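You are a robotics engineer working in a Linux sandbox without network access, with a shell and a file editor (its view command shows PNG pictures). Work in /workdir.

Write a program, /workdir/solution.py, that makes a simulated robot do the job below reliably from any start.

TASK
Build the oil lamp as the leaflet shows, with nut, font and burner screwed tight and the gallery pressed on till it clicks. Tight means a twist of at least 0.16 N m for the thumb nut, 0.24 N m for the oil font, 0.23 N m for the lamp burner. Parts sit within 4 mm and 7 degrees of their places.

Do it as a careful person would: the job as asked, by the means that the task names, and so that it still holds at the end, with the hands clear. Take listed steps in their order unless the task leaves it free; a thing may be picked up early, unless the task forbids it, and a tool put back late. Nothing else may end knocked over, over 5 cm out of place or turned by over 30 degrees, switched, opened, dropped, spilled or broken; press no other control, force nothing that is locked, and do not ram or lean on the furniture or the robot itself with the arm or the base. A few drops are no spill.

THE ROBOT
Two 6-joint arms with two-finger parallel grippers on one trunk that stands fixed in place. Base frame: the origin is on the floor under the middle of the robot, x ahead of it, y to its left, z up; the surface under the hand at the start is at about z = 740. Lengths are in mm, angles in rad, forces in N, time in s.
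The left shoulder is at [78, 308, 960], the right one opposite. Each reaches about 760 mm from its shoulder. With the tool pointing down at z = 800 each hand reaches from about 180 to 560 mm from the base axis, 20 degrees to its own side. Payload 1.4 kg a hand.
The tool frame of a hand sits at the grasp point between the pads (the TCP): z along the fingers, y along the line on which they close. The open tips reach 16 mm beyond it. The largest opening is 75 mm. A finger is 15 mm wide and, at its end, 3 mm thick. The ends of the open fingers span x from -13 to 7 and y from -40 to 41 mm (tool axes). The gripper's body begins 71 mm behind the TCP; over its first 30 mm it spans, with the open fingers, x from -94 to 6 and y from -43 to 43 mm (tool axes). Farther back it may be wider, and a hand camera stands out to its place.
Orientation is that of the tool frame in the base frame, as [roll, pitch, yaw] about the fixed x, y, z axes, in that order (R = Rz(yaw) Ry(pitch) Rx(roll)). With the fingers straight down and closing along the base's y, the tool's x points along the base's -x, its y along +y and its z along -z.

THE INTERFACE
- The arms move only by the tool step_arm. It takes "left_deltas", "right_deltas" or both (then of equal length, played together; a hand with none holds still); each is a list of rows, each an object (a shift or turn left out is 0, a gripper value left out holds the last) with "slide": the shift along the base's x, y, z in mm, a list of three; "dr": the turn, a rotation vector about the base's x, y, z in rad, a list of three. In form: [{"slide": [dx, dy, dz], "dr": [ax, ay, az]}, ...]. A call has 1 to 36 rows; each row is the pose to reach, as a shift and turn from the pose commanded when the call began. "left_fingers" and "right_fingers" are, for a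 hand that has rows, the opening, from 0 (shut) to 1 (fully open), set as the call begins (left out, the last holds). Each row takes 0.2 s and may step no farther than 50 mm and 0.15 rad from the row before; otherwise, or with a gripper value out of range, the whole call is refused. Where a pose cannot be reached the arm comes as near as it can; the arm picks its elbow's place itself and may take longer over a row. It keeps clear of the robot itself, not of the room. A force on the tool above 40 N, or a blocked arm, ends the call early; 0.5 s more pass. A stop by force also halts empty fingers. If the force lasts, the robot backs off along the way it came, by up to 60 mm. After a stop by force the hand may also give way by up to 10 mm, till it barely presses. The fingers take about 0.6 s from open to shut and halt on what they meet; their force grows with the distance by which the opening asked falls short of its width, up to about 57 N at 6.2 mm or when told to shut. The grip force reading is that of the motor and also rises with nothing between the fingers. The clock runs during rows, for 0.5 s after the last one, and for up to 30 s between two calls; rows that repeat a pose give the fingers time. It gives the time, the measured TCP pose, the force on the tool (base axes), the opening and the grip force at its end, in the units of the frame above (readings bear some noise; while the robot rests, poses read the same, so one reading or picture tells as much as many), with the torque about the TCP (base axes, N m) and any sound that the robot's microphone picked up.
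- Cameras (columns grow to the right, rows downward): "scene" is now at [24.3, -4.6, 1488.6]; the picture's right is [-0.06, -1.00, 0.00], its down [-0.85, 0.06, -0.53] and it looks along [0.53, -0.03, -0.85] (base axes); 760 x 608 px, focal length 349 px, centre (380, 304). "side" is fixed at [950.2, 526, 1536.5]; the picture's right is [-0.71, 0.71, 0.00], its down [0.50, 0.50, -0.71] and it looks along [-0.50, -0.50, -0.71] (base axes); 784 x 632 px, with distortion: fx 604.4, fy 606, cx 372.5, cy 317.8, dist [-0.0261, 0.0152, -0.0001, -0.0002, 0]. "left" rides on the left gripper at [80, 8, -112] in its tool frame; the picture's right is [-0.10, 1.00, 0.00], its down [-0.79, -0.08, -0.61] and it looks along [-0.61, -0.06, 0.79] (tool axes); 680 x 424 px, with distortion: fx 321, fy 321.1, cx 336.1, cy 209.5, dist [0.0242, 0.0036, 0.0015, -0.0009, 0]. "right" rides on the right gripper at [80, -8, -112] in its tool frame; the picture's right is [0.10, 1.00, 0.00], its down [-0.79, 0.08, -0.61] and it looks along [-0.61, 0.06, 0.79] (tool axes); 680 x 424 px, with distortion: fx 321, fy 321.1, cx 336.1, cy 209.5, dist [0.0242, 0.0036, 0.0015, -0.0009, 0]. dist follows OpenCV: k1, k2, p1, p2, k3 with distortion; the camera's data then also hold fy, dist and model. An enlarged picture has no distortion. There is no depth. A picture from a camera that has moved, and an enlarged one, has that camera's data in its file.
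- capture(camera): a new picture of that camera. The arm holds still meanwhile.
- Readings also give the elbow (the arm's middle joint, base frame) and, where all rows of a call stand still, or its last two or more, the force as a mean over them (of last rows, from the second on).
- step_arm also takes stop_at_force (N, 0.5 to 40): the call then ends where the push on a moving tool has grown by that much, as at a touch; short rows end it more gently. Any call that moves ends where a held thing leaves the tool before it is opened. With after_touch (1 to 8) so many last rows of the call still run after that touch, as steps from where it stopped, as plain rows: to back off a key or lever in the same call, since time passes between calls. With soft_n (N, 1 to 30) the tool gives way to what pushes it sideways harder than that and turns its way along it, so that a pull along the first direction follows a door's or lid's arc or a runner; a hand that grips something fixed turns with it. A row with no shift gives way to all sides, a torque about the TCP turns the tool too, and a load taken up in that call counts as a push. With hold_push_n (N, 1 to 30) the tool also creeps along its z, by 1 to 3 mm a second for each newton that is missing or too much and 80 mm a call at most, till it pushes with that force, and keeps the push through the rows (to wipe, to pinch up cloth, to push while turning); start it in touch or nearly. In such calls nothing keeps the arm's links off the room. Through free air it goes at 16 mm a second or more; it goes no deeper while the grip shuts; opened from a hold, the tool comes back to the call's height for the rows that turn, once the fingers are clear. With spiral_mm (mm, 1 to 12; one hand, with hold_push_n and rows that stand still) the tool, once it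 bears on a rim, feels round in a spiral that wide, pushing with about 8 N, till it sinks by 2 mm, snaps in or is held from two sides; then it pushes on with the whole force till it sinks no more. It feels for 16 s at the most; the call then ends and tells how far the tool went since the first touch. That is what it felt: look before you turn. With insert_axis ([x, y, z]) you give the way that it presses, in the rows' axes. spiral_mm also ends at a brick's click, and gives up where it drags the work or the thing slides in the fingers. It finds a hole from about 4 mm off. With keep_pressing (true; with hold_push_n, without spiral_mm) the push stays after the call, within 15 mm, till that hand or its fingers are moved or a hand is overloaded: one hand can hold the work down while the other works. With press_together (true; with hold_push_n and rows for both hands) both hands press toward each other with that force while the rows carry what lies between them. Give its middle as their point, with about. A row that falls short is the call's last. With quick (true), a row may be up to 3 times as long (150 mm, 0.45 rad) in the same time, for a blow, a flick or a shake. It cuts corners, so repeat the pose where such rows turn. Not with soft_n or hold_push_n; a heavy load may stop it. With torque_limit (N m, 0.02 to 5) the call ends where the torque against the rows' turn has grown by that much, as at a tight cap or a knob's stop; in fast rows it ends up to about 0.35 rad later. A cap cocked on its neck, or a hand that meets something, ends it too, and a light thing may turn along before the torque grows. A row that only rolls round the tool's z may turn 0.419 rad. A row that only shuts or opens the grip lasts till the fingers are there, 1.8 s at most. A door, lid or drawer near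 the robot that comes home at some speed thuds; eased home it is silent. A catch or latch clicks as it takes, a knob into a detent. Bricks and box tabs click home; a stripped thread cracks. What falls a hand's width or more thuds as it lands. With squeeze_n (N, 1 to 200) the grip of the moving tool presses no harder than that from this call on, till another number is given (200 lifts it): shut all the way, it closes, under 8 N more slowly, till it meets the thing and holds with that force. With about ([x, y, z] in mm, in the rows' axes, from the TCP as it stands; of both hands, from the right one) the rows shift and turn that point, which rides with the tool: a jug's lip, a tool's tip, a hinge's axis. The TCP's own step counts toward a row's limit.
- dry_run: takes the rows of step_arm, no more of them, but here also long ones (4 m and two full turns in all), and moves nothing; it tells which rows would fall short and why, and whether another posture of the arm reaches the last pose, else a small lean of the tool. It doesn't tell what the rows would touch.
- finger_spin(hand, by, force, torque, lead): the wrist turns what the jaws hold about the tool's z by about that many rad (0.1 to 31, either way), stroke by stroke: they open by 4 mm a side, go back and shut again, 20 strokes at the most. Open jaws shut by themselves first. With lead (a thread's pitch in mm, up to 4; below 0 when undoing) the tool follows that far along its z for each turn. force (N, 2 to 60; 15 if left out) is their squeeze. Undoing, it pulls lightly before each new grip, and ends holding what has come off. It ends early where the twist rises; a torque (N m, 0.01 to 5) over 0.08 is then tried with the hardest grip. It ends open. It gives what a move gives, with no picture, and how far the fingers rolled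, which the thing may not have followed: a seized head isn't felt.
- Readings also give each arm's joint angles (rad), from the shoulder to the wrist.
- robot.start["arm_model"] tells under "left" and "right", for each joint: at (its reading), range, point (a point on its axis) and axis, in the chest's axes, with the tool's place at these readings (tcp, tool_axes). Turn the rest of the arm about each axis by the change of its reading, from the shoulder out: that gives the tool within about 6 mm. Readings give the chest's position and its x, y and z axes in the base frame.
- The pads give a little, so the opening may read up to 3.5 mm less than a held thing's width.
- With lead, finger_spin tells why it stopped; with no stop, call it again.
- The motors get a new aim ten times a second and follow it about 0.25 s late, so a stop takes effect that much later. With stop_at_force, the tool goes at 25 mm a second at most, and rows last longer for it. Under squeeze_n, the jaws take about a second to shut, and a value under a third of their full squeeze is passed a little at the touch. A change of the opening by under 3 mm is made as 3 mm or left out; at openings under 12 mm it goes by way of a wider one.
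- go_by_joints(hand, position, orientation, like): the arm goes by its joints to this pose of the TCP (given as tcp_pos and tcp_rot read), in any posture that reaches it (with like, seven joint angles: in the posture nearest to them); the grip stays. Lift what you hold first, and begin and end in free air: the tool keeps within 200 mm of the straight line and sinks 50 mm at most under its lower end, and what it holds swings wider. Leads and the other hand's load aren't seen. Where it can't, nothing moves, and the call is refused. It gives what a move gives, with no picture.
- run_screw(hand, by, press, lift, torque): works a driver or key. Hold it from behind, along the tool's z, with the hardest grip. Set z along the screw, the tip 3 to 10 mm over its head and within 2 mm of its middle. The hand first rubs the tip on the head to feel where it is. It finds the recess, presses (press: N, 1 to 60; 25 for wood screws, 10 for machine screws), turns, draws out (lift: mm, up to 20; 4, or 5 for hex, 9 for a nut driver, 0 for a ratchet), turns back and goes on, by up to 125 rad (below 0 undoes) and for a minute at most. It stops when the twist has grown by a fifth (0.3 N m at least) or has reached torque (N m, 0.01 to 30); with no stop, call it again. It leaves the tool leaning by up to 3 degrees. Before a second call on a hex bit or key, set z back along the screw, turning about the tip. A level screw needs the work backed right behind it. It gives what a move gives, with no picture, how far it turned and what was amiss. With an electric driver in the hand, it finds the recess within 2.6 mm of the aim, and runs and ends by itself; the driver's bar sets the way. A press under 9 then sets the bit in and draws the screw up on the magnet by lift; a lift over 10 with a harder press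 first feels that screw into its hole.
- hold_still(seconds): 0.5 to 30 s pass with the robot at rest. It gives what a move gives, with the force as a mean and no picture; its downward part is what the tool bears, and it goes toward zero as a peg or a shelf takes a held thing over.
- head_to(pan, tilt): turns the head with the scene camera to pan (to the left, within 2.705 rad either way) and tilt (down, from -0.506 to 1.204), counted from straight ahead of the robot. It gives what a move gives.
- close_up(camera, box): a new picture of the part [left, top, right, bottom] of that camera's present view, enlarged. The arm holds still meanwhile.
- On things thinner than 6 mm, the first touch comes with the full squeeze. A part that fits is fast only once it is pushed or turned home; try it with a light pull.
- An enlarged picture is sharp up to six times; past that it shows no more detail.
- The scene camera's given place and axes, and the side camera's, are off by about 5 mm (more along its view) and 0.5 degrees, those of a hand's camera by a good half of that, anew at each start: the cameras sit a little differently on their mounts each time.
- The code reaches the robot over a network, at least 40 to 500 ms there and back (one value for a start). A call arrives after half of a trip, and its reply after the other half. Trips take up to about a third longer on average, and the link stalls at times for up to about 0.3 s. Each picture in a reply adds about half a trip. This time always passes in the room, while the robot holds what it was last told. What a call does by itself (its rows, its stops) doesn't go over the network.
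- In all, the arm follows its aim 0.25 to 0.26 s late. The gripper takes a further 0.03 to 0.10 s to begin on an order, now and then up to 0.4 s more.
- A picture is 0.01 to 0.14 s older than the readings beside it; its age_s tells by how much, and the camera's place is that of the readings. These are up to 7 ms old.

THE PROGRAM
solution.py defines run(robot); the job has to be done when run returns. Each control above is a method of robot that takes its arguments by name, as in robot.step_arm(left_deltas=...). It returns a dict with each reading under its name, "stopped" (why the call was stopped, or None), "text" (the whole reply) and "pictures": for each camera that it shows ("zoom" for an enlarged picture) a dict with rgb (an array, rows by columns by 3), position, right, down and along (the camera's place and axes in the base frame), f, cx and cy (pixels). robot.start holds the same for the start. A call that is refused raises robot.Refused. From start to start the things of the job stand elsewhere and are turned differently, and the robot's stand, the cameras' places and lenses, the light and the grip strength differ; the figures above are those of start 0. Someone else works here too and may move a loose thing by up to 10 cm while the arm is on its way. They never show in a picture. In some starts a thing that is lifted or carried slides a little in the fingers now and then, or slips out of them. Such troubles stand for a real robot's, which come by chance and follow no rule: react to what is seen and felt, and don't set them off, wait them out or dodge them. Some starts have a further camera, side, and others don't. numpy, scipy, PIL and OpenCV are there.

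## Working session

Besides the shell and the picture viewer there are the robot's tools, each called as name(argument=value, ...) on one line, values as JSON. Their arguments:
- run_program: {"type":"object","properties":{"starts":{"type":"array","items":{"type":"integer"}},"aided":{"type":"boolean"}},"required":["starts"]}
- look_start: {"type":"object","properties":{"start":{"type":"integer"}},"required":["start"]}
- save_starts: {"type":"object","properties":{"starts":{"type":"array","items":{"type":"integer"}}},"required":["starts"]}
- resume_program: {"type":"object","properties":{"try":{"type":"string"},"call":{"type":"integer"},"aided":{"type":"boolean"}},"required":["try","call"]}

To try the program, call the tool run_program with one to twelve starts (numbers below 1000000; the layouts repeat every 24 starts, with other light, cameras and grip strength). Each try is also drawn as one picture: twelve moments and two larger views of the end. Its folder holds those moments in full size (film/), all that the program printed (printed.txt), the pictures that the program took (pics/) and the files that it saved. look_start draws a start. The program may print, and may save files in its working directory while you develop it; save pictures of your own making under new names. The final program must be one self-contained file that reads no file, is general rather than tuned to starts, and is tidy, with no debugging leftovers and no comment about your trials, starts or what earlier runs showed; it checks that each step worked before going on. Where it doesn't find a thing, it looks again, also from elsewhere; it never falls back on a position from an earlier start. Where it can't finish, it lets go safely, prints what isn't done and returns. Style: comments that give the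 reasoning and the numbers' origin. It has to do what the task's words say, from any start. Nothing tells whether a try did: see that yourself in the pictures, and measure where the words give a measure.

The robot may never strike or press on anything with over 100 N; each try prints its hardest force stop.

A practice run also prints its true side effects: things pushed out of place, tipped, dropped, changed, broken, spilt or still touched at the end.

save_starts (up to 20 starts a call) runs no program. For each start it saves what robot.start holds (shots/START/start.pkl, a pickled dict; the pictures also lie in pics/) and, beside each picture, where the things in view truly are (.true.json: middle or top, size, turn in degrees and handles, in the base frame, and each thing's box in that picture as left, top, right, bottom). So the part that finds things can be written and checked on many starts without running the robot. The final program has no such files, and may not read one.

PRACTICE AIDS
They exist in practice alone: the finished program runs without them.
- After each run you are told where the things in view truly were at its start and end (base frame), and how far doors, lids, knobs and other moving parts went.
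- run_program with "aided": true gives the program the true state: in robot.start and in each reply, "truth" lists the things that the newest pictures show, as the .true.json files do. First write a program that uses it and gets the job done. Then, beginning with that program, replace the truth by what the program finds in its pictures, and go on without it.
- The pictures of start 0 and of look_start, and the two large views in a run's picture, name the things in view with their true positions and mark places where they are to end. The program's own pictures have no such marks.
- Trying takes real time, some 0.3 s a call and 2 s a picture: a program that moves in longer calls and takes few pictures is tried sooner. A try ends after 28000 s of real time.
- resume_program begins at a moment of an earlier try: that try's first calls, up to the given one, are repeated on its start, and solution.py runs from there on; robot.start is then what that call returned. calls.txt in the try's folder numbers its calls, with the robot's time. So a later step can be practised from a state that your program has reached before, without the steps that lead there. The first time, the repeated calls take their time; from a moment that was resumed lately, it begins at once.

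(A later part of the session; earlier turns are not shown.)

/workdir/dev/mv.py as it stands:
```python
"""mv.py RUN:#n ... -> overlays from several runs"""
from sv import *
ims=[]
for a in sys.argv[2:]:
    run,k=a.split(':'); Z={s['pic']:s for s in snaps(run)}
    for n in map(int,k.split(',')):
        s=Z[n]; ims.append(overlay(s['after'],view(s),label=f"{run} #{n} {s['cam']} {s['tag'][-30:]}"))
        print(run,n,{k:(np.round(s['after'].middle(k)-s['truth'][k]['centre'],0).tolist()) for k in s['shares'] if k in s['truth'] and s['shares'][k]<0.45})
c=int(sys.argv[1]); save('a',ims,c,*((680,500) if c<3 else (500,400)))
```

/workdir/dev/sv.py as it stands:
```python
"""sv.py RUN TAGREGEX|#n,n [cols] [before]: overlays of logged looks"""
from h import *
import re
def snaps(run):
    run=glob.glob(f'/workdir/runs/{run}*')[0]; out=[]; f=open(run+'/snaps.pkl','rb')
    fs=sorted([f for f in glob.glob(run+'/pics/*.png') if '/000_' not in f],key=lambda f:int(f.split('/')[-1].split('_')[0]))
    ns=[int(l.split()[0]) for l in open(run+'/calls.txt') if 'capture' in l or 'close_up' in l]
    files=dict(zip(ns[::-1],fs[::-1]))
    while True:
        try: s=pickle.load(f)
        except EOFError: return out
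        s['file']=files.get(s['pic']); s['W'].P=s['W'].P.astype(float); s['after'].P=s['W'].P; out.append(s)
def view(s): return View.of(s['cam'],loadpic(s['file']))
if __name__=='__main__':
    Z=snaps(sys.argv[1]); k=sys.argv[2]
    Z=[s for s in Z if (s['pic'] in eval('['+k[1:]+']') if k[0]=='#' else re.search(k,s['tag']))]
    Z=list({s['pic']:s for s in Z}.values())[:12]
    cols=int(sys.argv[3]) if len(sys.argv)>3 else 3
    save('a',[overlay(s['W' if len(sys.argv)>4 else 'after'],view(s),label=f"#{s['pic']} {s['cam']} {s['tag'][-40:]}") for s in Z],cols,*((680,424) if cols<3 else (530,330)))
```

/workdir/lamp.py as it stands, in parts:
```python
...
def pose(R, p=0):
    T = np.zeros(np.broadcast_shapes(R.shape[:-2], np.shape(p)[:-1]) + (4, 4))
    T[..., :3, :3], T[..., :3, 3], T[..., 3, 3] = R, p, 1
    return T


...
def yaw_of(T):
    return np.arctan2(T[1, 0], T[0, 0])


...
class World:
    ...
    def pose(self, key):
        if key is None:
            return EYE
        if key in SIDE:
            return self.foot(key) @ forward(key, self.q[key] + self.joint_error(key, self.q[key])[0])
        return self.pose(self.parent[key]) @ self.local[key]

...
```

View /workdir/runs/031_start1041/film.png

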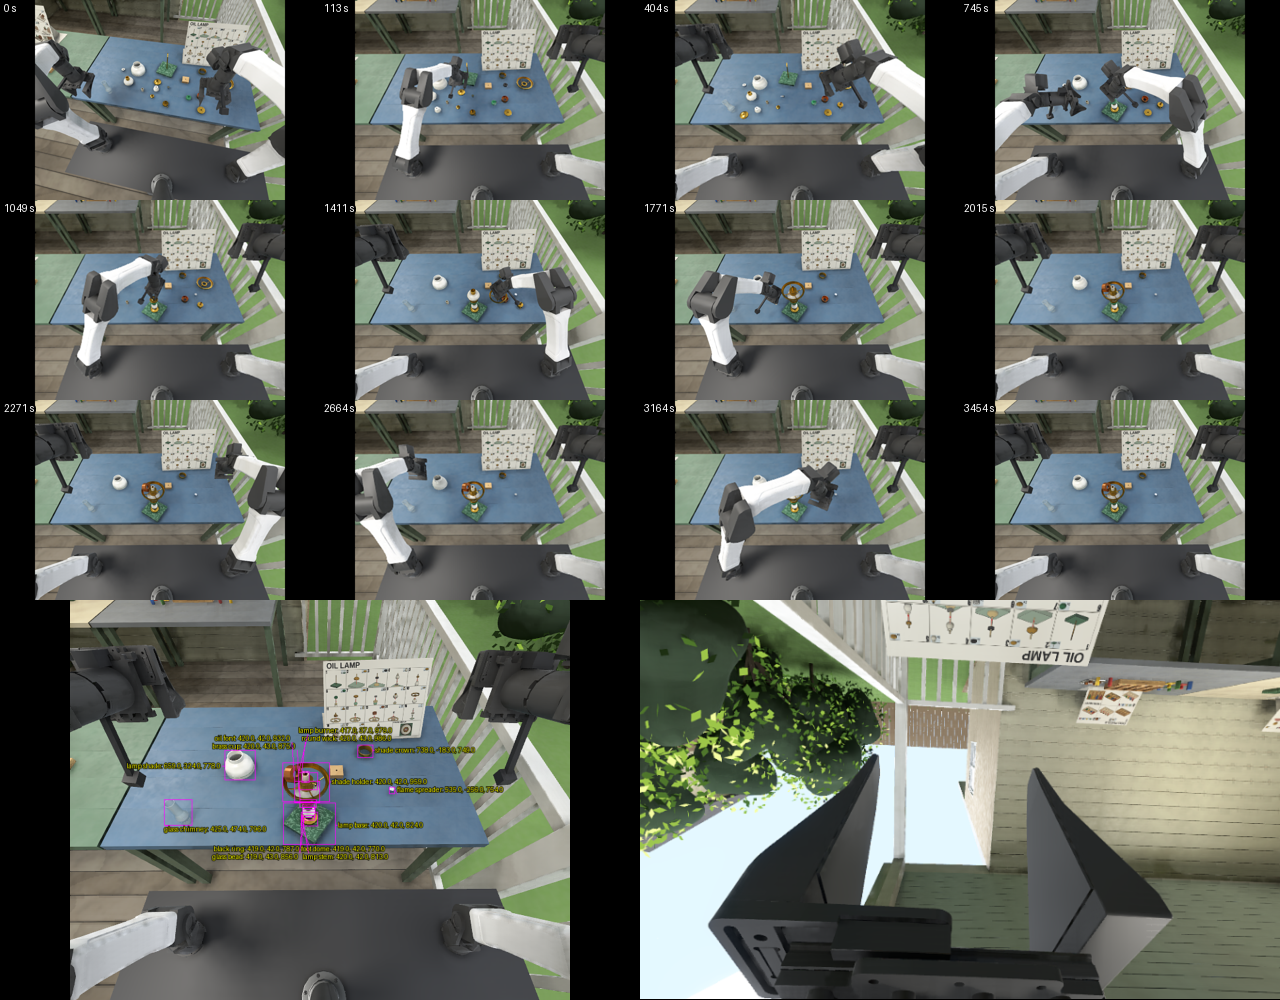

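```bash
cd /workdir; awk '$1>=60 && $1<=123' runs/031_start1037/log.txt | grep -v '  mv' | cut -c1-250; cd dev; python mv.py 3 031_start1037:131,134,136,137,150,157,169,170,177
```

```text
  60   132 LOOK#60 left site_base/move_aside/set_down/check_hold shade:0.85 font:0.77 burne:0.72 | max move (0.6, 'burner')
  62   136   settled 2 [1.4 0.3 1.1] bias [-0.6  0.6 -0.2 -3.9 -0.2  1.6]
  67   141 LOOK#67 left site_base/move_aside/set_down/check/look leafl:0.61 shade:0.88 font:0.85 burne:0.76 | max move (1.6, 'shade')
  67   141 PICK black ring right tilt 26 merit 11.6 rise 45 [280.   19.9 740. ] err [ 3.  -3.1 -0. ] tilt 0.0/0
  70   149 LOOK#70 right site_base/move_aside/fetch/take/pick/check/look leafl:0.92 base:0.83 shade:0.68 block:0.94 font:0.57 crown:0.79 stem:0.50 black:0.99 bead:0.83 burne:0.58 | max move (0.4, 'black ring')
  70   149   settled 0 [-1.4  1.6  1. ] bias [0. 0. 0. 0. 0. 0.]
  72   151 LOOK#72 right site_base/move_aside/fetch/take/pick/check/close_look/look base:0.98 block:1.00 stem:0.76 black:0.94 bead:0.89 | max move (0.2, 'black ring')
  75   154   settled 3 [ 0.6 -0.3 -0.1] bias [-1.2  1.   0.6 -2.4 -0.4 -2.1]
  77   157 HELD black ring [0.2 0.  0. ] [ 0.  -0.1 -0. ] err [ 3.7 -3.4 -0. ] tilt 0.0/0
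  79   159 LOOK#79 right site_base/move_aside/fetch/check_hold base:0.94 block:0.95 font:0.78 stem:0.68 bead:0.89 burne:0.90 black:0.95 | max move (1.0, 'black ring')
  81   164 LOOK#81 right site_base/move_aside/set_down/check/look leafl:0.96 holde:0.78 crown:0.60 galle:0.72 sprea:0.81 black:0.90 | max move (1.6, 'black ring')
  82   164 LOOK#82 right site_base/move_aside/set_down/check_hold leafl:1.00 holde:0.85 black:0.94 | max move (0.1, 'black ring')
  83   167   settled 1 [-1.   0.1 -0.6] bias [-1.3  1.   1.2 -2.5  0.2 -1.8]
  88   173 LOOK#88 right site_base/move_aside/set_down/check/look leafl:0.99 holde:0.76 crown:0.79 galle:0.72 sprea:0.73 black:0.91 | max move (0.6, 'leaflet')
  88   173 PICK bead left tilt 26 merit 11.8 rise 47 [357.1  18.2 739.8] err [ 4.1 -3.8 -0.2] tilt 0.0/0
  91   180 LOOK#91 left site_base/move_aside/fetch/take/pick/check/look leafl:0.91 base:0.68 holde:0.85 block:0.95 crown:0.90 cup:0.86 galle:0.80 bead:0.86 sprea:0.74 | max move (0.8, 'bead')
  91   180   settled 0 [-0.6  1.8 -0.8] bias [-0.6  0.6 -0.2 -3.9 -0.2  1.6]
  93   182 LOOK#93 left site_base/move_aside/fetch/take/pick/check/close_look/look leafl:0.91 holde:0.84 block:0.97 crown:0.96 galle:0.95 bead:0.84 sprea:0.69 | max move (0.3, 'bead')
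  94   184   settled 1 [-0.6  0.1 -0.3] bias [ 0.4  1.  -1.  -2.2  0.9  2.7]
  95   185 HELD bead [ 0.9  0.  -0.3] [0.3 0.4 0.3] err [ 4.9 -2.6 -0.2] tilt 0.0/0
  97   186 LOOK#97 left site_base/move_aside/fetch/check_hold leafl:0.98 holde:0.87 block:0.95 crown:0.94 galle:0.96 sprea:0.68 bead:0.86 | max move (0.5, 'bead')
  99   194 LOOK#99 left site_base/move_aside/set_down/check/look shade:0.95 burne:0.79 bead:0.89 | max move (0.9, 'bead')
 100   194 LOOK#100 left site_base/move_aside/set_down/check_hold shade:0.95 burne:0.90 bead:0.87 | max move (0.5, 'shade')
 101   197   settled 1 [1.  0.5 1.1] bias [ 0.6  1.3 -2.7 -0.3  1.2  1.8]
 106   202 LOOK#106 left site_base/move_aside/set_down/check/look shade:0.95 burne:0.75 bead:0.92 | max move (1.2, 'bead')
 106   202 PICK base left tilt 26 merit 11.7 rise 70 [398.2 195.  739.5] err [ 4.2 -3.   0.3] tilt 0.0/0
 108   206 LOOK#108 left site_base/take/pick/check/look leafl:0.89 base:0.89 shade:0.80 holde:0.81 block:0.86 font:0.97 crown:0.92 sprea:0.86 burne:0.64 black:0.29 | max move (1.2, 'base')
 109   206 LOOK#109 scene site_base/take/pick/check/close_look/look holde:0.80 galle:0.85 sprea:0.87 black:0.95 | max move (0.7, 'black ring')
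 109   206   settled 0 [0.  0.1 0.9] bias [ 0.6  1.3 -2.7 -0.3  1.2  1.8]
 111   208 LOOK#111 left site_base/take/pick/check/close_look/look leafl:0.95 base:0.94 shade:0.97 holde:0.86 block:0.90 font:0.94 crown:0.91 sprea:0.80 burne:0.68 | max move (0.2, 'shade')
 113   211   settled 2 [-0.8  0.4  0.2] bias [-0.3 -2.1  1.7 -1.7 -1.5  0.7]
 114   213 HELD base [ 0.2 -0.  -1.3] [-0.1  0.   0. ] err [ 2.1 -0.6 -1.7] tilt 0.5/0
 119   224 LOOK#119 left site_base/set_down/check/look leafl:0.91 holde:0.82 block:0.92 font:0.81 crown:0.85 cup:0.89 galle:0.86 sprea:0.87 black:0.82 base:0.67 | max move (1.6, 'base')
 119   224 ==== DONE site_base cpu 22
 120   224 LOOK#120 scene add/check/look leafl:0.97 shade:0.81 holde:0.80 crown:0.86 stem:0.95 dome:0.88 cup:0.96 galle:0.88 sprea:0.81 black:0.81 base:0.58 | max move (0.2, 'base')
 120   224 PICK dome left tilt 26 merit 7.0 rise 47 [293.2 371.8 740.2] err [ 4.2 -1.2  0.2] tilt 0.0/0
 122   230 LOOK#122 left add/fetch/take/pick/check/look shade:0.61 dome:0.84 chimn:0.35 wick:0.64 nut:0.85 brass:0.85 burne:0.59 | max move (1.5, 'dome')
 123   232   settled 1 [ 1.2 -0.1  1.3] bias [-0.8 -3.3  1.3 -1.6 -1.1  0.7]
031_start1037 131 {}
031_start1037 134 {'burner': [9.0, 3.0, 1.0], 'base': [-1.0, 5.0, 1.0]}
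031_start1037 136 {}
031_start1037 137 {'base': [-1.0, 5.0, 1.0]}
031_start1037 150 {}
031_start1037 157 {}
031_start1037 169 {}
031_start1037 170 {}
031_start1037 177 {}
```

View /workdir/pics/a.png

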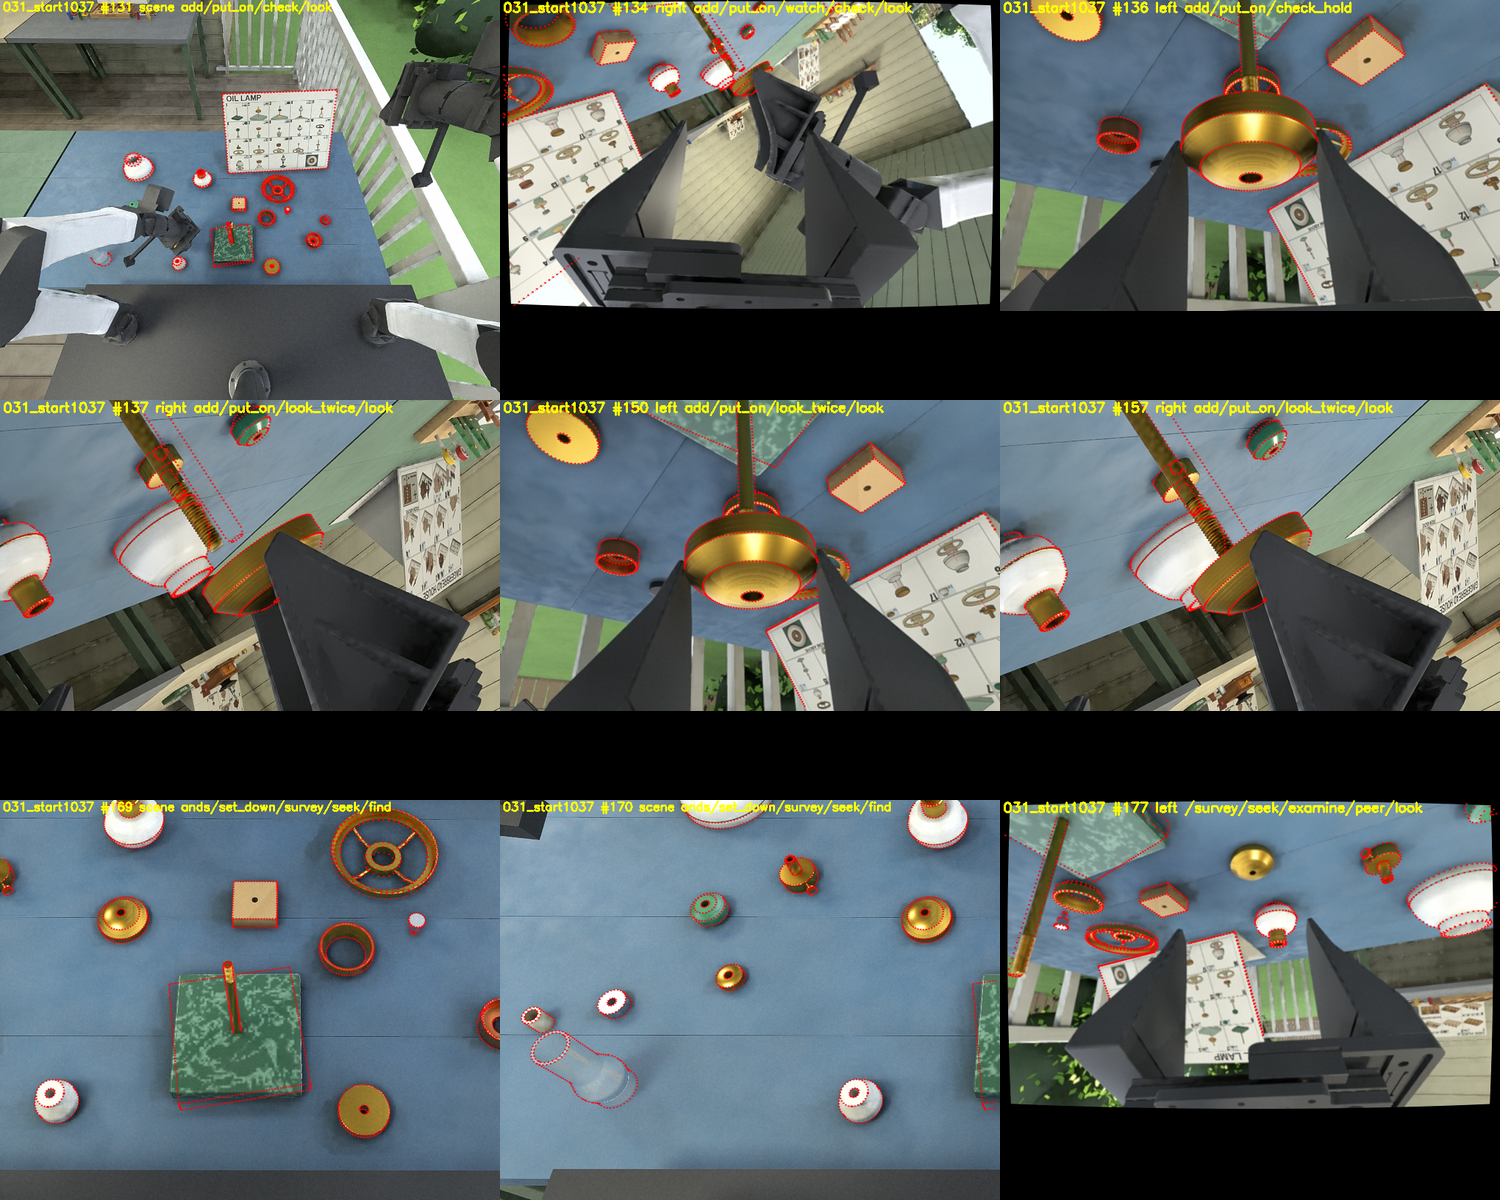

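```bash
cd /workdir/dev; cat > st1.py <<'E'
from sv import *
rows=[];tiles=[];after=[]
for d in sorted(glob.glob('/workdir/runs/03[01]_*')):
    run=d.split('/')[-1]; Z=snaps(run); best={}
    for s in Z:
        W=s['after']
        if 'look_twice' in s['tag']:
            l=[v for k,v in s['shares'].items() if k=='base' or W.parent.get(k)=='base']
            if l and max(l)<0.55: rows.append((run,s['pic'],s['cam'],round(max(l),2),len(l)))
        if s['tag'].endswith('survey') and 'base' in s['shares']: best[s['n']]=max(best.get(s['n'],0),s['shares']['base'])
        if s['tag']=='site_base/set_down/check/look' and 'base' in s['truth']:
            after.append((run,round(s['shares'].get('base',0),2),round((yaw_of(W.pose('base'))/DEG-s['truth']['base']['yaw']+45)%90-45,1)))
    tiles+=[(round(v,2),run,n) for n,v in best.items()]
for r in rows: print(r)
print(sorted(tiles)[:15]); print(after)
E
python st1.py
```

```text
('030_start1008', 893, 'left', np.float64(0.53), 1)
('030_start1008', 1096, 'left', np.float64(0.55), 1)
('030_start1013', 248, 'left', np.float64(0.44), 1)
('030_start1013', 257, 'left', np.float64(0.32), 1)
('030_start1013', 260, 'left', np.float64(0.11), 1)
('030_start1013', 266, 'left', np.float64(0.03), 1)
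('030_start1013', 269, 'left', np.float64(0.29), 1)
('030_start1013', 278, 'left', np.float64(0.3), 1)
('030_start1013', 281, 'left', np.float64(0.27), 1)
('030_start1013', 288, 'left', np.float64(0.19), 1)
('030_start1013', 291, 'left', np.float64(0.09), 1)
('030_start1013', 300, 'left', np.float64(0.52), 1)
('030_start1013', 360, 'left', np.float64(0.55), 1)
('030_start1013', 361, 'right', np.float64(0.16), 1)
('030_start1013', 493, 'right', np.float64(0.49), 1)
('030_start1013', 1634, 'right', np.float64(0.51), 1)
('030_start1015', 381, 'right', np.float64(0.48), 2)
('030_start1015', 382, 'left', np.float64(0.49), 1)
('030_start1017', 1713, 'right', np.float64(0.48), 1)
('030_start1018', 132, 'left', np.float64(0.46), 1)
('030_start1018', 135, 'left', np.float64(0.42), 1)
('030_start1018', 178, 'left', np.float64(0.41), 1)
('030_start1018', 190, 'left', np.float64(0.45), 1)
('030_start1018', 193, 'left', np.float64(0.49), 1)
('030_start1018', 199, 'left', np.float64(0.49), 1)
('030_start49', 166, 'right', np.float64(0.52), 1)
('030_start49', 169, 'right', np.float64(0.48), 1)
('030_start51', 248, 'right', np.float64(0.13), 1)
('030_start51', 251, 'right', np.float64(0.18), 1)
('030_start52', 140, 'left', np.float64(0.55), 1)
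('030_start52', 143, 'left', np.float64(0.55), 1)
('030_start52', 226, 'left', np.float64(0.49), 1)
('030_start54', 285, 'right', np.float64(0.51), 1)
('030_start54', 325, 'left', np.float64(0.43), 1)
('030_start54', 328, 'left', np.float64(0.47), 1)
('030_start54', 1274, 'left', np.float64(0.53), 1)
('030_start59', 159, 'left', np.float64(0.52), 1)
('031_start1032', 175, 'left', np.float64(0.47), 1)
('031_start1032', 178, 'left', np.float64(0.54), 1)
('031_start1033', 98, 'right', np.float64(0.44), 1)
('031_start1033', 147, 'right', np.float64(0.46), 1)
('031_start1033', 150, 'right', np.float64(0.5), 1)
('031_start1033', 357, 'left', np.float64(0.53), 1)
('031_start1033', 360, 'left', np.float64(0.53), 1)
('031_start1034', 184, 'right', np.float64(0.51), 1)
('031_start1034', 187, 'right', np.float64(0.15), 1)
('031_start1034', 265, 'left', np.float64(0.29), 1)
('031_start1034', 268, 'left', np.float64(0.23), 1)
('031_start1034', 317, 'right', np.float64(0.44), 1)
('031_start1034', 361, 'right', np.float64(0.51), 1)
('031_start1036', 143, 'left', np.float64(0.51), 1)
('031_start1036', 146, 'left', np.float64(0.36), 1)
('031_start1036', 287, 'left', np.float64(0.51), 1)
('031_start1037', 137, 'right', np.float64(0.05), 1)
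('031_start1037', 138, 'left', np.float64(0.54), 1)
('031_start1037', 140, 'right', np.float64(0.01), 1)
('031_start1037', 149, 'right', np.float64(0.01), 1)
('031_start1037', 150, 'left', np.float64(0.5), 1)
('031_start1037', 152, 'right', np.float64(0.44), 1)
('031_start1037', 153, 'left', np.float64(0.55), 1)
('031_start1037', 157, 'right', np.float64(0.45), 1)
('031_start1037', 158, 'left', np.float64(0.49), 1)
('031_start1037', 335, 'right', np.float64(0.47), 1)
('031_start1037', 338, 'right', np.float64(0.44), 1)
('031_start1037', 378, 'right', np.float64(0.55), 1)
('031_start1038', 135, 'right', np.float64(0.44), 1)
('031_start1038', 138, 'right', np.float64(0.42), 1)
('031_start1038', 1404, 'left', np.float64(0.42), 3)
('031_start1038', 1411, 'left', np.float64(0.51), 4)
('031_start1039', 292, 'left', np.float64(0.53), 1)
('031_start1039', 1253, 'left', np.float64(0.52), 2)
('031_start1041', 257, 'right', np.float64(0.55), 1)
('031_start1042', 126, 'left', np.float64(0.54), 1)
('031_start1042', 216, 'right', np.float64(0.47), 1)
('031_start1042', 219, 'right', np.float64(0.43), 1)
('031_start1043', 148, 'right', np.float64(0.45), 1)
('031_start1043', 188, 'left', np.float64(0.55), 1)
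('031_start1043', 307, 'right', np.float64(0.45), 1)
('031_start1043', 310, 'right', np.float64(0.48), 1)
('031_start1043', 351, 'right', np.float64(0.42), 1)
[(np.float64(0.22), '030_start1015', 401), (np.float64(0.56), '030_start1008', 398), (np.float64(0.57), '030_start1008', 107), (np.float64(0.58), '030_start1008', 217), (np.float64(0.58), '030_start1008', 291), (np.float64(0.59), '030_start1008', 309), (np.float64(0.59), '030_start1008', 436), (np.float64(0.59), '031_start1036', 1306), (np.float64(0.6), '030_start1008', 142), (np.float64(0.6), '030_start1008', 343), (np.float64(0.61), '030_start1008', 179), (np.float64(0.63), '030_start1008', 255), (np.float64(0.64), '031_start1037', 175), (np.float64(0.69), '030_start1010', 843), (np.float64(0.7), '031_start1037', 190)]
[('030_start1008', np.float64(0.51), np.float64(19.5)), ('030_start1010', np.float64(0.9), np.float64(-0.5)), ('030_start1013', np.float64(0.84), np.float64(-0.7)), ('030_start1015', np.float64(0.9), np.float64(-0.1)), ('030_start1017', np.float64(0.89), np.float64(0.6)), ('030_start1018', np.float64(0.7), np.float64(0.2)), ('030_start49', np.float64(0.82), np.float64(0.7)), ('030_start51', np.float64(0.8), np.float64(0.7)), ('030_start52', np.float64(0.82), np.float64(0.8)), ('030_start54', np.float64(0.86), np.float64(0.2)), ('030_start59', np.float64(0.75), np.float64(0.7)), ('031_start1032', np.float64(0.83), np.float64(2.2)), ('031_start1033', np.float64(0.74), np.float64(-0.4)), ('031_start1034', np.float64(0.84), np.float64(-0.2)), ('031_start1035', np.float64(0.81), np.float64(0.0)), ('031_start1036', np.float64(0.75), np.float64(1.8)), ('031_start1037', np.float64(0.67), np.float64(8.7)), ('031_start1038', np.float64(0.94), np.float64(0.2)), ('031_start1039', np.float64(0.95), np.float64(-0.4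)), ('031_start1041', np.float64(0.89), np.float64(0.5)), ('031_start1042', np.float64(0.85), np.float64(0.2)), ('031_start1043', np.float64(0.75), np.float64(1.9))]
```

```bash
cd /workdir; cat src/7_rig.py; sed -n 1,400p src/1_geometry.py
```

```text
# ---------------------------------------------------------------------------- moving and looking

FRICTION_LAG = 0.003        # rad by which a joint stops short of its command


def stated_pose(reply, hand):
    return pose(Rotation.from_euler('xyz', reply[hand + '_tcp_rot']).as_matrix(), reply[hand + '_tcp_pos'])


def between(A, B, steps):
    """The poses of a straight move from A to B, without A."""
    return [nudge(A, difference(B, A) * (k + 1) / steps) for k in range(steps)]


def steps_for(A, B, mm, rad):
    x = difference(B, A)
    return int(max(norm(x[3:]) / mm, norm(x[:3]) / rad)) + 1


class Rig:
    """The robot's controls, in terms of true poses."""

    def __init__(self, robot):
        self.robot = robot
        self.lens = {camera: View.of(camera, robot.start['pictures'][camera]) for camera in ('scene', *SIDE)}
        self.command = {hand: stated_pose(robot.start, hand) for hand in SIDE}
        self.world = World({hand: inv(self.command[hand]) @ self.lens[hand].stated for hand in SIDE})
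        self.table = None
        self.bias = {hand: np.zeros(6) for hand in SIDE}
        self.calibrated, self.clicked = set(), False
        self.note(robot.start)

    def note(self, reply):
        self.reply = reply
        for hand in SIDE:
            self.world.move_arm(hand, inverse(hand, stated_pose(reply, hand)))
            self.world.width[hand] = reply[hand + '_grip_width']

    def call(self, control, **arguments):
        try:
            reply = getattr(self.robot, control)(**arguments)
        except self.robot.Refused as refusal:
            raise Trouble(f'{control} was refused: {refusal}') from refusal
        self.clicked |= any('heard' in line and ('snap' in line or 'click' in line)
                            for line in reply.get('text', '').splitlines())
        if 'left_tcp_pos' in reply:
            self.note(reply)
        return reply

    def held(self, hand):
        return next(iter(self.world.borne_by(hand)), None)

    def balls(self, hand, opening=None):
        load = [part_balls(name, self.world.local[name]) for name in self.world.borne_by(hand)]
        return np.vstack(load + [hand_balls(self.world, hand, opening or self.world.width[hand])])

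    def space(self, hand, skip=()):
        return Space(self.world, self.table, hand, skip)

    def take_over(self, hand):
        """Rows count from the robot's last command, which isn't known after a stop. A move by
        the joints to where the hand is makes it known again."""
        self.command[hand] = stated_pose(self.reply, hand)
        self.bias[hand] = np.zeros(6)
        self.call('go_by_joints', hand=hand, position=list(self.reply[hand + '_tcp_pos']),
                  orientation=list(self.reply[hand + '_tcp_rot']), like=list(self.reply[hand + '_joint angles']))

    def send(self, hand, poses, opening=None, **options):
        """Commands tool poses as the robot reads them."""
        rows = []
        for A, B in zip([self.command[hand], *poses], poses):
            rows += between(A, B, steps_for(A, B, 49, 0.148))
        if opening is not None:
            options[hand + '_fingers'] = float(np.clip(opening / 75, 0, 1))
        for first in range(0, len(rows), 36):
            chunk = rows[first:first + 36]
            deltas = [difference(T, self.command[hand]).tolist() for T in chunk]
            reply = self.call('step_arm', **{hand + '_deltas': [{'dr': x[:3], 'slide': x[3:]} for x in deltas]},
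                              **options)
            self.command[hand] = chunk[-1]
            stop = reply['stopped'] or ('it was out of reach' if 'out of reach' in reply['text'] else None)
            if stop:
                self.take_over(hand)
                if 'left the tool' in stop and self.held(hand):
                    self.world.forget(self.held(hand))
                raise Trouble(f'the {hand} arm stopped: {stop}')

    def aim(self, hand, q, before, push, point):
        """The command that brings the soft joints to q, against friction and the load's weight,
        and makes a point of the tool push down with so many N."""
        torques = joint_torques(hand, q, [0, 0, -push], point) - self.world.load_torques(hand, q)
        lag = FRICTION_LAG * np.clip((q - before) / 0.0008, -1, 1)
        return (q + self.bias[hand] + lag + torques / STIFFNESS).clip(LOWEST + 0.01, HIGHEST - 0.01)

    def follow(self, hand, path, push=0.0, point=TIPS, **options):
        """Leads the joints through some readings, one a row."""
        steps = zip(path, [self.world.q[hand], *path], np.broadcast_to(push, len(path)))
        self.send(hand, [forward(hand, self.aim(hand, *step, point)) for step in steps], **options)

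    def sweep(self, hand, postures, pace=50, **options):
        """Straight joint moves that ease in and out, at up to pace mm a row."""
        path = []
        for a, b in zip([self.world.q[hand], *postures], postures):
            tools = forward(hand, np.linspace(a, b, 9))
            count = sum(max(norm(x[3:]) / pace, norm(x[:3]) / 0.15) for x in map(difference, tools[1:], tools))
            t = np.linspace(0, 1, int(1.3 * count) + 2)[1:, None]
            path += list(a + (b - a) * (t + 3 * t ** 2 - 2 * t ** 3) / 2)
        self.follow(hand, path, **options)

    def way(self, hand, start, goals, opening=None, margin=24):
        """The postures that lead round all obstacles to a goal, or to the first of some that the
        hand can get to."""
        space, balls = self.space(hand), self.balls(hand, opening)
        for goal in np.atleast_2d(goals)[:30:5]:
            for share in (1, 0.35):
                path = space.route(start, goal, balls, share * margin)
                if path is not None:
                    return path
        raise Trouble(f'the {hand} arm finds no way')

    def travel(self, hand, goals, opening=None, margin=24):
        """Goes that way; with a load, at half the pace. If need be, an idle arm makes room."""
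        other = OTHER[hand]
        try:
            path = self.way(hand, self.world.q[hand], goals, opening, margin)
        except Trouble:
            if self.parked(other) or self.held(other):
                raise
            self.sweep(other, self.way(other, self.world.q[other], PARKED))
            path = self.way(hand, self.world.q[hand], goals, opening, margin)
        self.sweep(hand, path, 25 if self.held(hand) else 50, opening=opening)

    def hop(self, hand, T, height):
        """Lifts a heavy load, carries it and sets it down at the tool pose T, all in one call: the
        arm gives by up to 100 mm under it, and at rest the robot takes that for being blocked."""
        world, part = self.world, PARTS[self.held(hand)]
        stops = [self.reading_for(hand, U) for U in (up(height) @ world.pose(hand), up(height) @ T, T)]
        postures = np.array([world.q[hand], stops[0], *self.way(hand, *stops[:2], margin=45), stops[2]])
        lengths = norm(np.diff(postures, axis=0) * SWING)
        lengths[[0, -1]] = lengths.sum() / 6        # up and down, it goes slowly
        along = np.r_[0, np.cumsum(lengths)] / lengths.sum()
        path = np.transpose([np.interp(np.arange(-2, 31) / 27, along, column) for column in postures.T])
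        resting = np.r_[0.7, 0.4, 0.15, np.zeros(26), 0.15, 0.4, 0.7, 1]     # the table's share of the weight
        self.follow(hand, path, 9.81 * part.kg * resting, apply(world.local[self.held(hand)], part.mass_centre))

    def park(self, hand):
        if not self.parked(hand):
            self.travel(hand, PARKED)

    def parked(self, hand):
        return np.abs(self.world.q[hand] - PARKED).max() < 0.05

    def reading_for(self, hand, T):
        q = self.world.reading_for(hand, T)
        if not in_range(q, 0.01):
            raise Trouble(f'the {hand} arm falls short')
        return q

    def glide(self, hand, T, pace=15, **options):
        """Moves the tool straight to a true pose, at so many mm a row."""
        A, B = forward(hand, self.world.q[hand]), forward(hand, self.reading_for(hand, T))
        self.follow(hand, inverse(hand, np.array(between(A, B, steps_for(A, B, pace, 0.08)))), **options)

    def settle(self, hand, T, point, within, tries=6):
        """Brings a point of the tool to where it is in the pose T. Each call ends a few mrad
        off at random, so it tries again, and learns what the misses have in common."""
        for _ in range(tries):
            miss = norm((apply(T, point) - apply(self.world.pose(hand), point)) * [1, 1, 0.6])
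            if miss < within:
                return
            goal = self.reading_for(hand, T)
            self.glide(hand, T, pace=4)
            gain = 0.5 if miss < 4 else 0.25
            self.bias[hand] = (self.bias[hand] + gain * (goal - self.world.q[hand])).clip(-0.025, 0.025)

    def fingers(self, hand, opening, squeeze=200):
        """Opens or shuts the grip where the hand is, and ends any push of the arm."""
        self.follow(hand, [self.world.q[hand]] * 3, opening=opening, squeeze_n=squeeze)

    def back_off(self, hand):
        """Draws an empty hand away from what it is near, along the freest of some lines."""
        tool = self.world.pose(hand)
        back, top = -tool[:3, 2], EYE[2, :3]
        ways = unit(np.array([back + 0.3 * top, back, top, back * [1, 1, 0] + 0.1 * top, tool[:3, 0]]))
        steps = np.array([4, 9, 15, 22, 30, 40, 50])
        readings = self.space(hand).readings(shift(steps[:, None, None] * ways) @ tool)
        gaps = self.space(hand).clearance(readings, self.balls(hand), 12)
        merit = np.where(in_range(readings), gaps + 4 * gaps.clip(None, 2), -20).sum(0) - np.arange(len(ways))
        best = merit.argmax()
        reached = steps[np.cumprod(in_range(readings[:, best])) > 0]
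        if len(reached):
            self.glide(hand, shift(reached[-1] * ways[best]) @ tool)

    def picture(self, camera, point=None, radius=None):
        """The camera's whole view, or so many mm round a point enlarged."""
        if point is None:
            view = View.of(camera, self.call('capture', camera=camera)['pictures'][camera])
        else:
            lens = self.lens[camera]
            X = apply(inv(self.world.eye(lens)), point)
            half = lens.size * np.clip(radius * lens.f[0] / max(X[2], 1) / lens.size[1], 1 / 12, 1 / 2)
            middle = lens.project(X).clip(half, lens.size - half)
            box = np.r_[middle - half, middle + half].tolist()
            view = View.of(camera, self.call('close_up', camera=camera, box=box)['pictures']['zoom'])
        if camera in SIDE:
            self.world.move_arm(camera, inverse(camera, view.stated @ inv(self.world.mount[camera])))
        return view

    def look(self, camera, point=None, radius=None):
        return self.world.observe(self.picture(camera, point, radius))


"""Builds the oil lamp of the leaflet with the two-armed robot.

The arms are soft and their readings are off by degrees, while the parts fit to a millimetre or
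two. So all is done by sight: the outline of each part is matched to the edges in the pictures,
and one Kalman filter keeps the poses of the things together with the errors of the arms and
cameras. One hand works, the other watches from the side.

The base is first set down midway before the robot, where both arms can reach the top of the
finished lamp. Then each part is fetched, put on, screwed or pressed, and checked. Whatever is
not where it should be is looked for again, and stood upright if it has fallen.

Units are mm, rad, N and N m; a pose is a 4 x 4 matrix.
"""
from collections import namedtuple
from functools import cached_property, partial

import cv2
import numpy as np
from scipy.sparse.csgraph import dijkstra
from scipy.spatial import ConvexHull
from scipy.spatial.distance import cdist
from scipy.spatial.transform import Rotation

DEG = np.pi / 180
TABLE = 740.0
SIDE = {'left': 1, 'right': -1}
OTHER = {'left': 'right', 'right': 'left'}
EYE = np.eye(4)


class Trouble(Exception):
    """A step did not go as planned; the robot has to look again before it goes on."""


# ---------------------------------------------------------------------------- geometry

def rot(vector):
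    return cv2.Rodrigues(np.array(vector, float))[0]


def rotvec(R):
    return Rotation.from_matrix(R).as_rotvec()


def axis_turn(k, angle):
    """The rotation about the k-th axis. Like most of what follows, it also takes arrays."""
    R = np.zeros(np.shape(angle) + (3, 3))
    i, j, c, s = (k + 1) % 3, (k + 2) % 3, np.cos(angle), np.sin(angle)
    R[..., k, k], R[..., i, i], R[..., j, j], R[..., i, j], R[..., j, i] = 1, c, c, -s, s
    return R


rx, ry, rz = [partial(axis_turn, k) for k in range(3)]


def pose(R, p=0):
    T = np.zeros(np.broadcast_shapes(R.shape[:-2], np.shape(p)[:-1]) + (4, 4))
    T[..., :3, :3], T[..., :3, 3], T[..., 3, 3] = R, p, 1
    return T


def shift(p):
    return pose(EYE[:3, :3], p)


def up(dz):
    return shift(np.multiply.outer(dz, EYE[2, :3]))


def spin(angle):
    return pose(rz(angle))


def inv(T):
    return pose(T[:3, :3].T, -T[:3, :3].T @ T[:3, 3])


def apply(T, points):
    return np.asarray(points) @ T[:3, :3].T + T[:3, 3]


def norm(v):
    return np.linalg.norm(v, axis=-1)


def unit(v):
    return v / np.maximum(norm(v), 1e-9)[..., None]


def step_of(x):
    """The pose of a small step x = [turn, shift]."""
    return pose(rot(x[:3]), x[3:])


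def nudge(T, x):
    """T turned about its own origin and shifted, both in the outer axes."""
    return pose(rot(x[:3]) @ T[:3, :3], T[:3, 3] + x[3:])


def difference(T, T0):
    """The nudge that takes T0 to T."""
    return np.r_[rotvec(T[:3, :3] @ T0[:3, :3].T), T[:3, 3] - T0[:3, 3]]


def twists(p, R=EYE[:3, :3]):
    """As columns, the spatial twists of turning about p and of shifting, along the axes R."""
    B = np.zeros((6, 6))
    B[:3, :3] = B[3:, 3:] = R
    B[3:, :3] = np.cross(p, R.T).T
    return B


def yaw_of(T):
    return np.arctan2(T[1, 0], T[0, 0])


def tilt_of(T):
    return np.arccos(np.clip(T[..., 2, 2], -1, 1))


def level(T):
    """T stood upright, with its turn about the vertical kept."""
    return pose(rz(np.arctan2(T[1, 0] - T[0, 1], T[0, 0] + T[1, 1])), T[:3, 3])


def wrap(angle):
    return (angle + np.pi) % (2 * np.pi) - np.pi


def joined(rows, last):
    """The rows with one more column."""
    shape = np.broadcast_shapes(np.shape(rows)[:-1], np.shape(last))
    return np.concatenate([np.broadcast_to(rows, shape + np.shape(rows)[-1:]),
                           np.broadcast_to(last, shape)[..., None]], -1)


def grid(*values):
    """Each combination of the values, as a row."""
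    return np.stack(np.meshgrid(*values, indexing='ij'), -1).reshape(-1, len(values))


# ---------------------------------------------------------------------------- the arms' build

# Link lengths and joint ranges as in robot.start['arm_model'], without its idle third joint.
UPPER_ARM, FOREARM, CRANK, WRIST_LINK = 264.0, np.hypot(245, 60), np.arctan2(60, 245), 74.0
WRIST = np.array([-44.0, 0, -166.3])
LOWEST = np.array([-2.58, -1.536, CRANK + 0.12, -1.536, -1.536, -2.059])
HIGHEST = np.array([2.58, 2.059, 3.054, 1.536, 1.536, 2.059])
# N m per rad, measured as the joints' lag behind their command under known loads.
STIFFNESS = np.array([80.0, 80, 80, 10, 10, 10])


def shoulder(hand):
    return np.array([60.0, 300 * SIDE[hand], 960])


def linkage(hand, q):
    """The tool's pose, and a point on each joint's axis with that axis."""
    pan, lift, elbow, pitch, yaw, roll = np.moveaxis(q, -1, 0)
    Z = rz(pan)
    p1 = shoulder(hand) + 20 * Z[..., 0]
    p2 = p1 + UPPER_ARM * (Z @ ry(lift))[..., 2]
    p3 = p2 + FOREARM * (Z @ ry(lift + elbow - CRANK))[..., 2]
    R3 = Z @ ry(lift + elbow + pitch)
    p4 = p3 + WRIST_LINK * R3[..., 2]
    R = R3 @ rx(yaw) @ rz(roll)
    axes = np.stack([Z[..., 2], Z[..., 1], Z[..., 1], Z[..., 1], R3[..., 0], R[..., 2]], -2)
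    return pose(R, p4 - R @ WRIST), np.stack([shoulder(hand) + 0 * p1, p1, p2, p3, p4, p4], -2), axes


def bends(joints, axes):
    """The corners of the arm: the forearm is cranked at the elbow, and a motor juts from the wrist."""
    run = joints[..., 3, :] - joints[..., 2, :]
    crank = np.sin(CRANK) * (np.sin(CRANK) * run + np.cos(CRANK) * np.cross(run, axes[..., 2, :]))
    corners = joints[..., [1, 2, 2, 3, 4, 4], :]
    corners[..., 2, :] += crank
    corners[..., 5, :] -= 75 * axes[..., 4, :]
    return corners


def forward(hand, q):
    return linkage(hand, q)[0]


def inverse(hand, T):
    """The joint angles of a tool pose, elbow up. If it is too far, the elbow is straight."""
    x, y, z = np.moveaxis(T[..., :3, 3] + T[..., :3, :3] @ WRIST - shoulder(hand), -1, 0)
    pan = np.arctan2(y, x)
    M = rz(-pan) @ T[..., :3, :3]
    pitch = np.arctan2(M[..., 0, 2], M[..., 2, 2]) % (2 * np.pi)
    out, high = np.hypot(x, y) - 20 - WRIST_LINK * np.sin(pitch), z - WRIST_LINK * np.cos(pitch)
    c = np.clip((out ** 2 + high ** 2 - UPPER_ARM ** 2 - FOREARM ** 2) / (2 * UPPER_ARM * FOREARM), -1, 1)
    bend = np.arccos(c)
    lift = np.arctan2(out, high) - np.arctan2(FOREARM * np.sin(bend), UPPER_ARM + FOREARM * c)
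    return np.stack([pan, lift, bend + CRANK, pitch - lift - bend - CRANK,
                     np.arcsin(np.clip(-M[..., 1, 2], -1, 1)), np.arctan2(M[..., 1, 0], M[..., 1, 1])], -1)


def in_range(q, margin=0.05):
    return ((q > LOWEST + margin) & (q < HIGHEST - margin)).all(-1)


def joint_torques(hand, q, force, point):
    """What a force on a point of the tool does to each joint."""
    T, P, A = linkage(hand, q)
    return np.cross(A, apply(T, point) - P) @ force / 1000


def weight_torques(T, P, A):
    """The same for the arm's own weight; rough masses do, as their effect is calibrated."""
    middles = np.vstack([P[0], (P[1:4] + P[2:5]) / 2, P[4], apply(T, [-30, 0, -110])])
    kg = np.array([0, 1.2, 0.9, 0.45, 0.4, 0.8])
    moments = np.array([kg[j:] @ (middles[j:] - P[j]) for j in range(6)])
    return (np.cross(moments, [0, 0, -9.81e-3]) * A).sum(1)


def heading(hand, point):
    d = point[..., :2] - shoulder(hand)[:2]
    return np.arctan2(d[..., 1], d[..., 0])


def distance(hand, point):
    return norm(point[..., :2] - shoulder(hand)[:2])


def lean(azimuth, tilt):
    """The fingers pointing down, tilted toward an azimuth, and closing on a level line."""
    return rz(azimuth) @ ry(np.pi - tilt)


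def azimuth_of(tool):
    return np.arctan2(-tool[..., 0, 1], tool[..., 1, 1])
```

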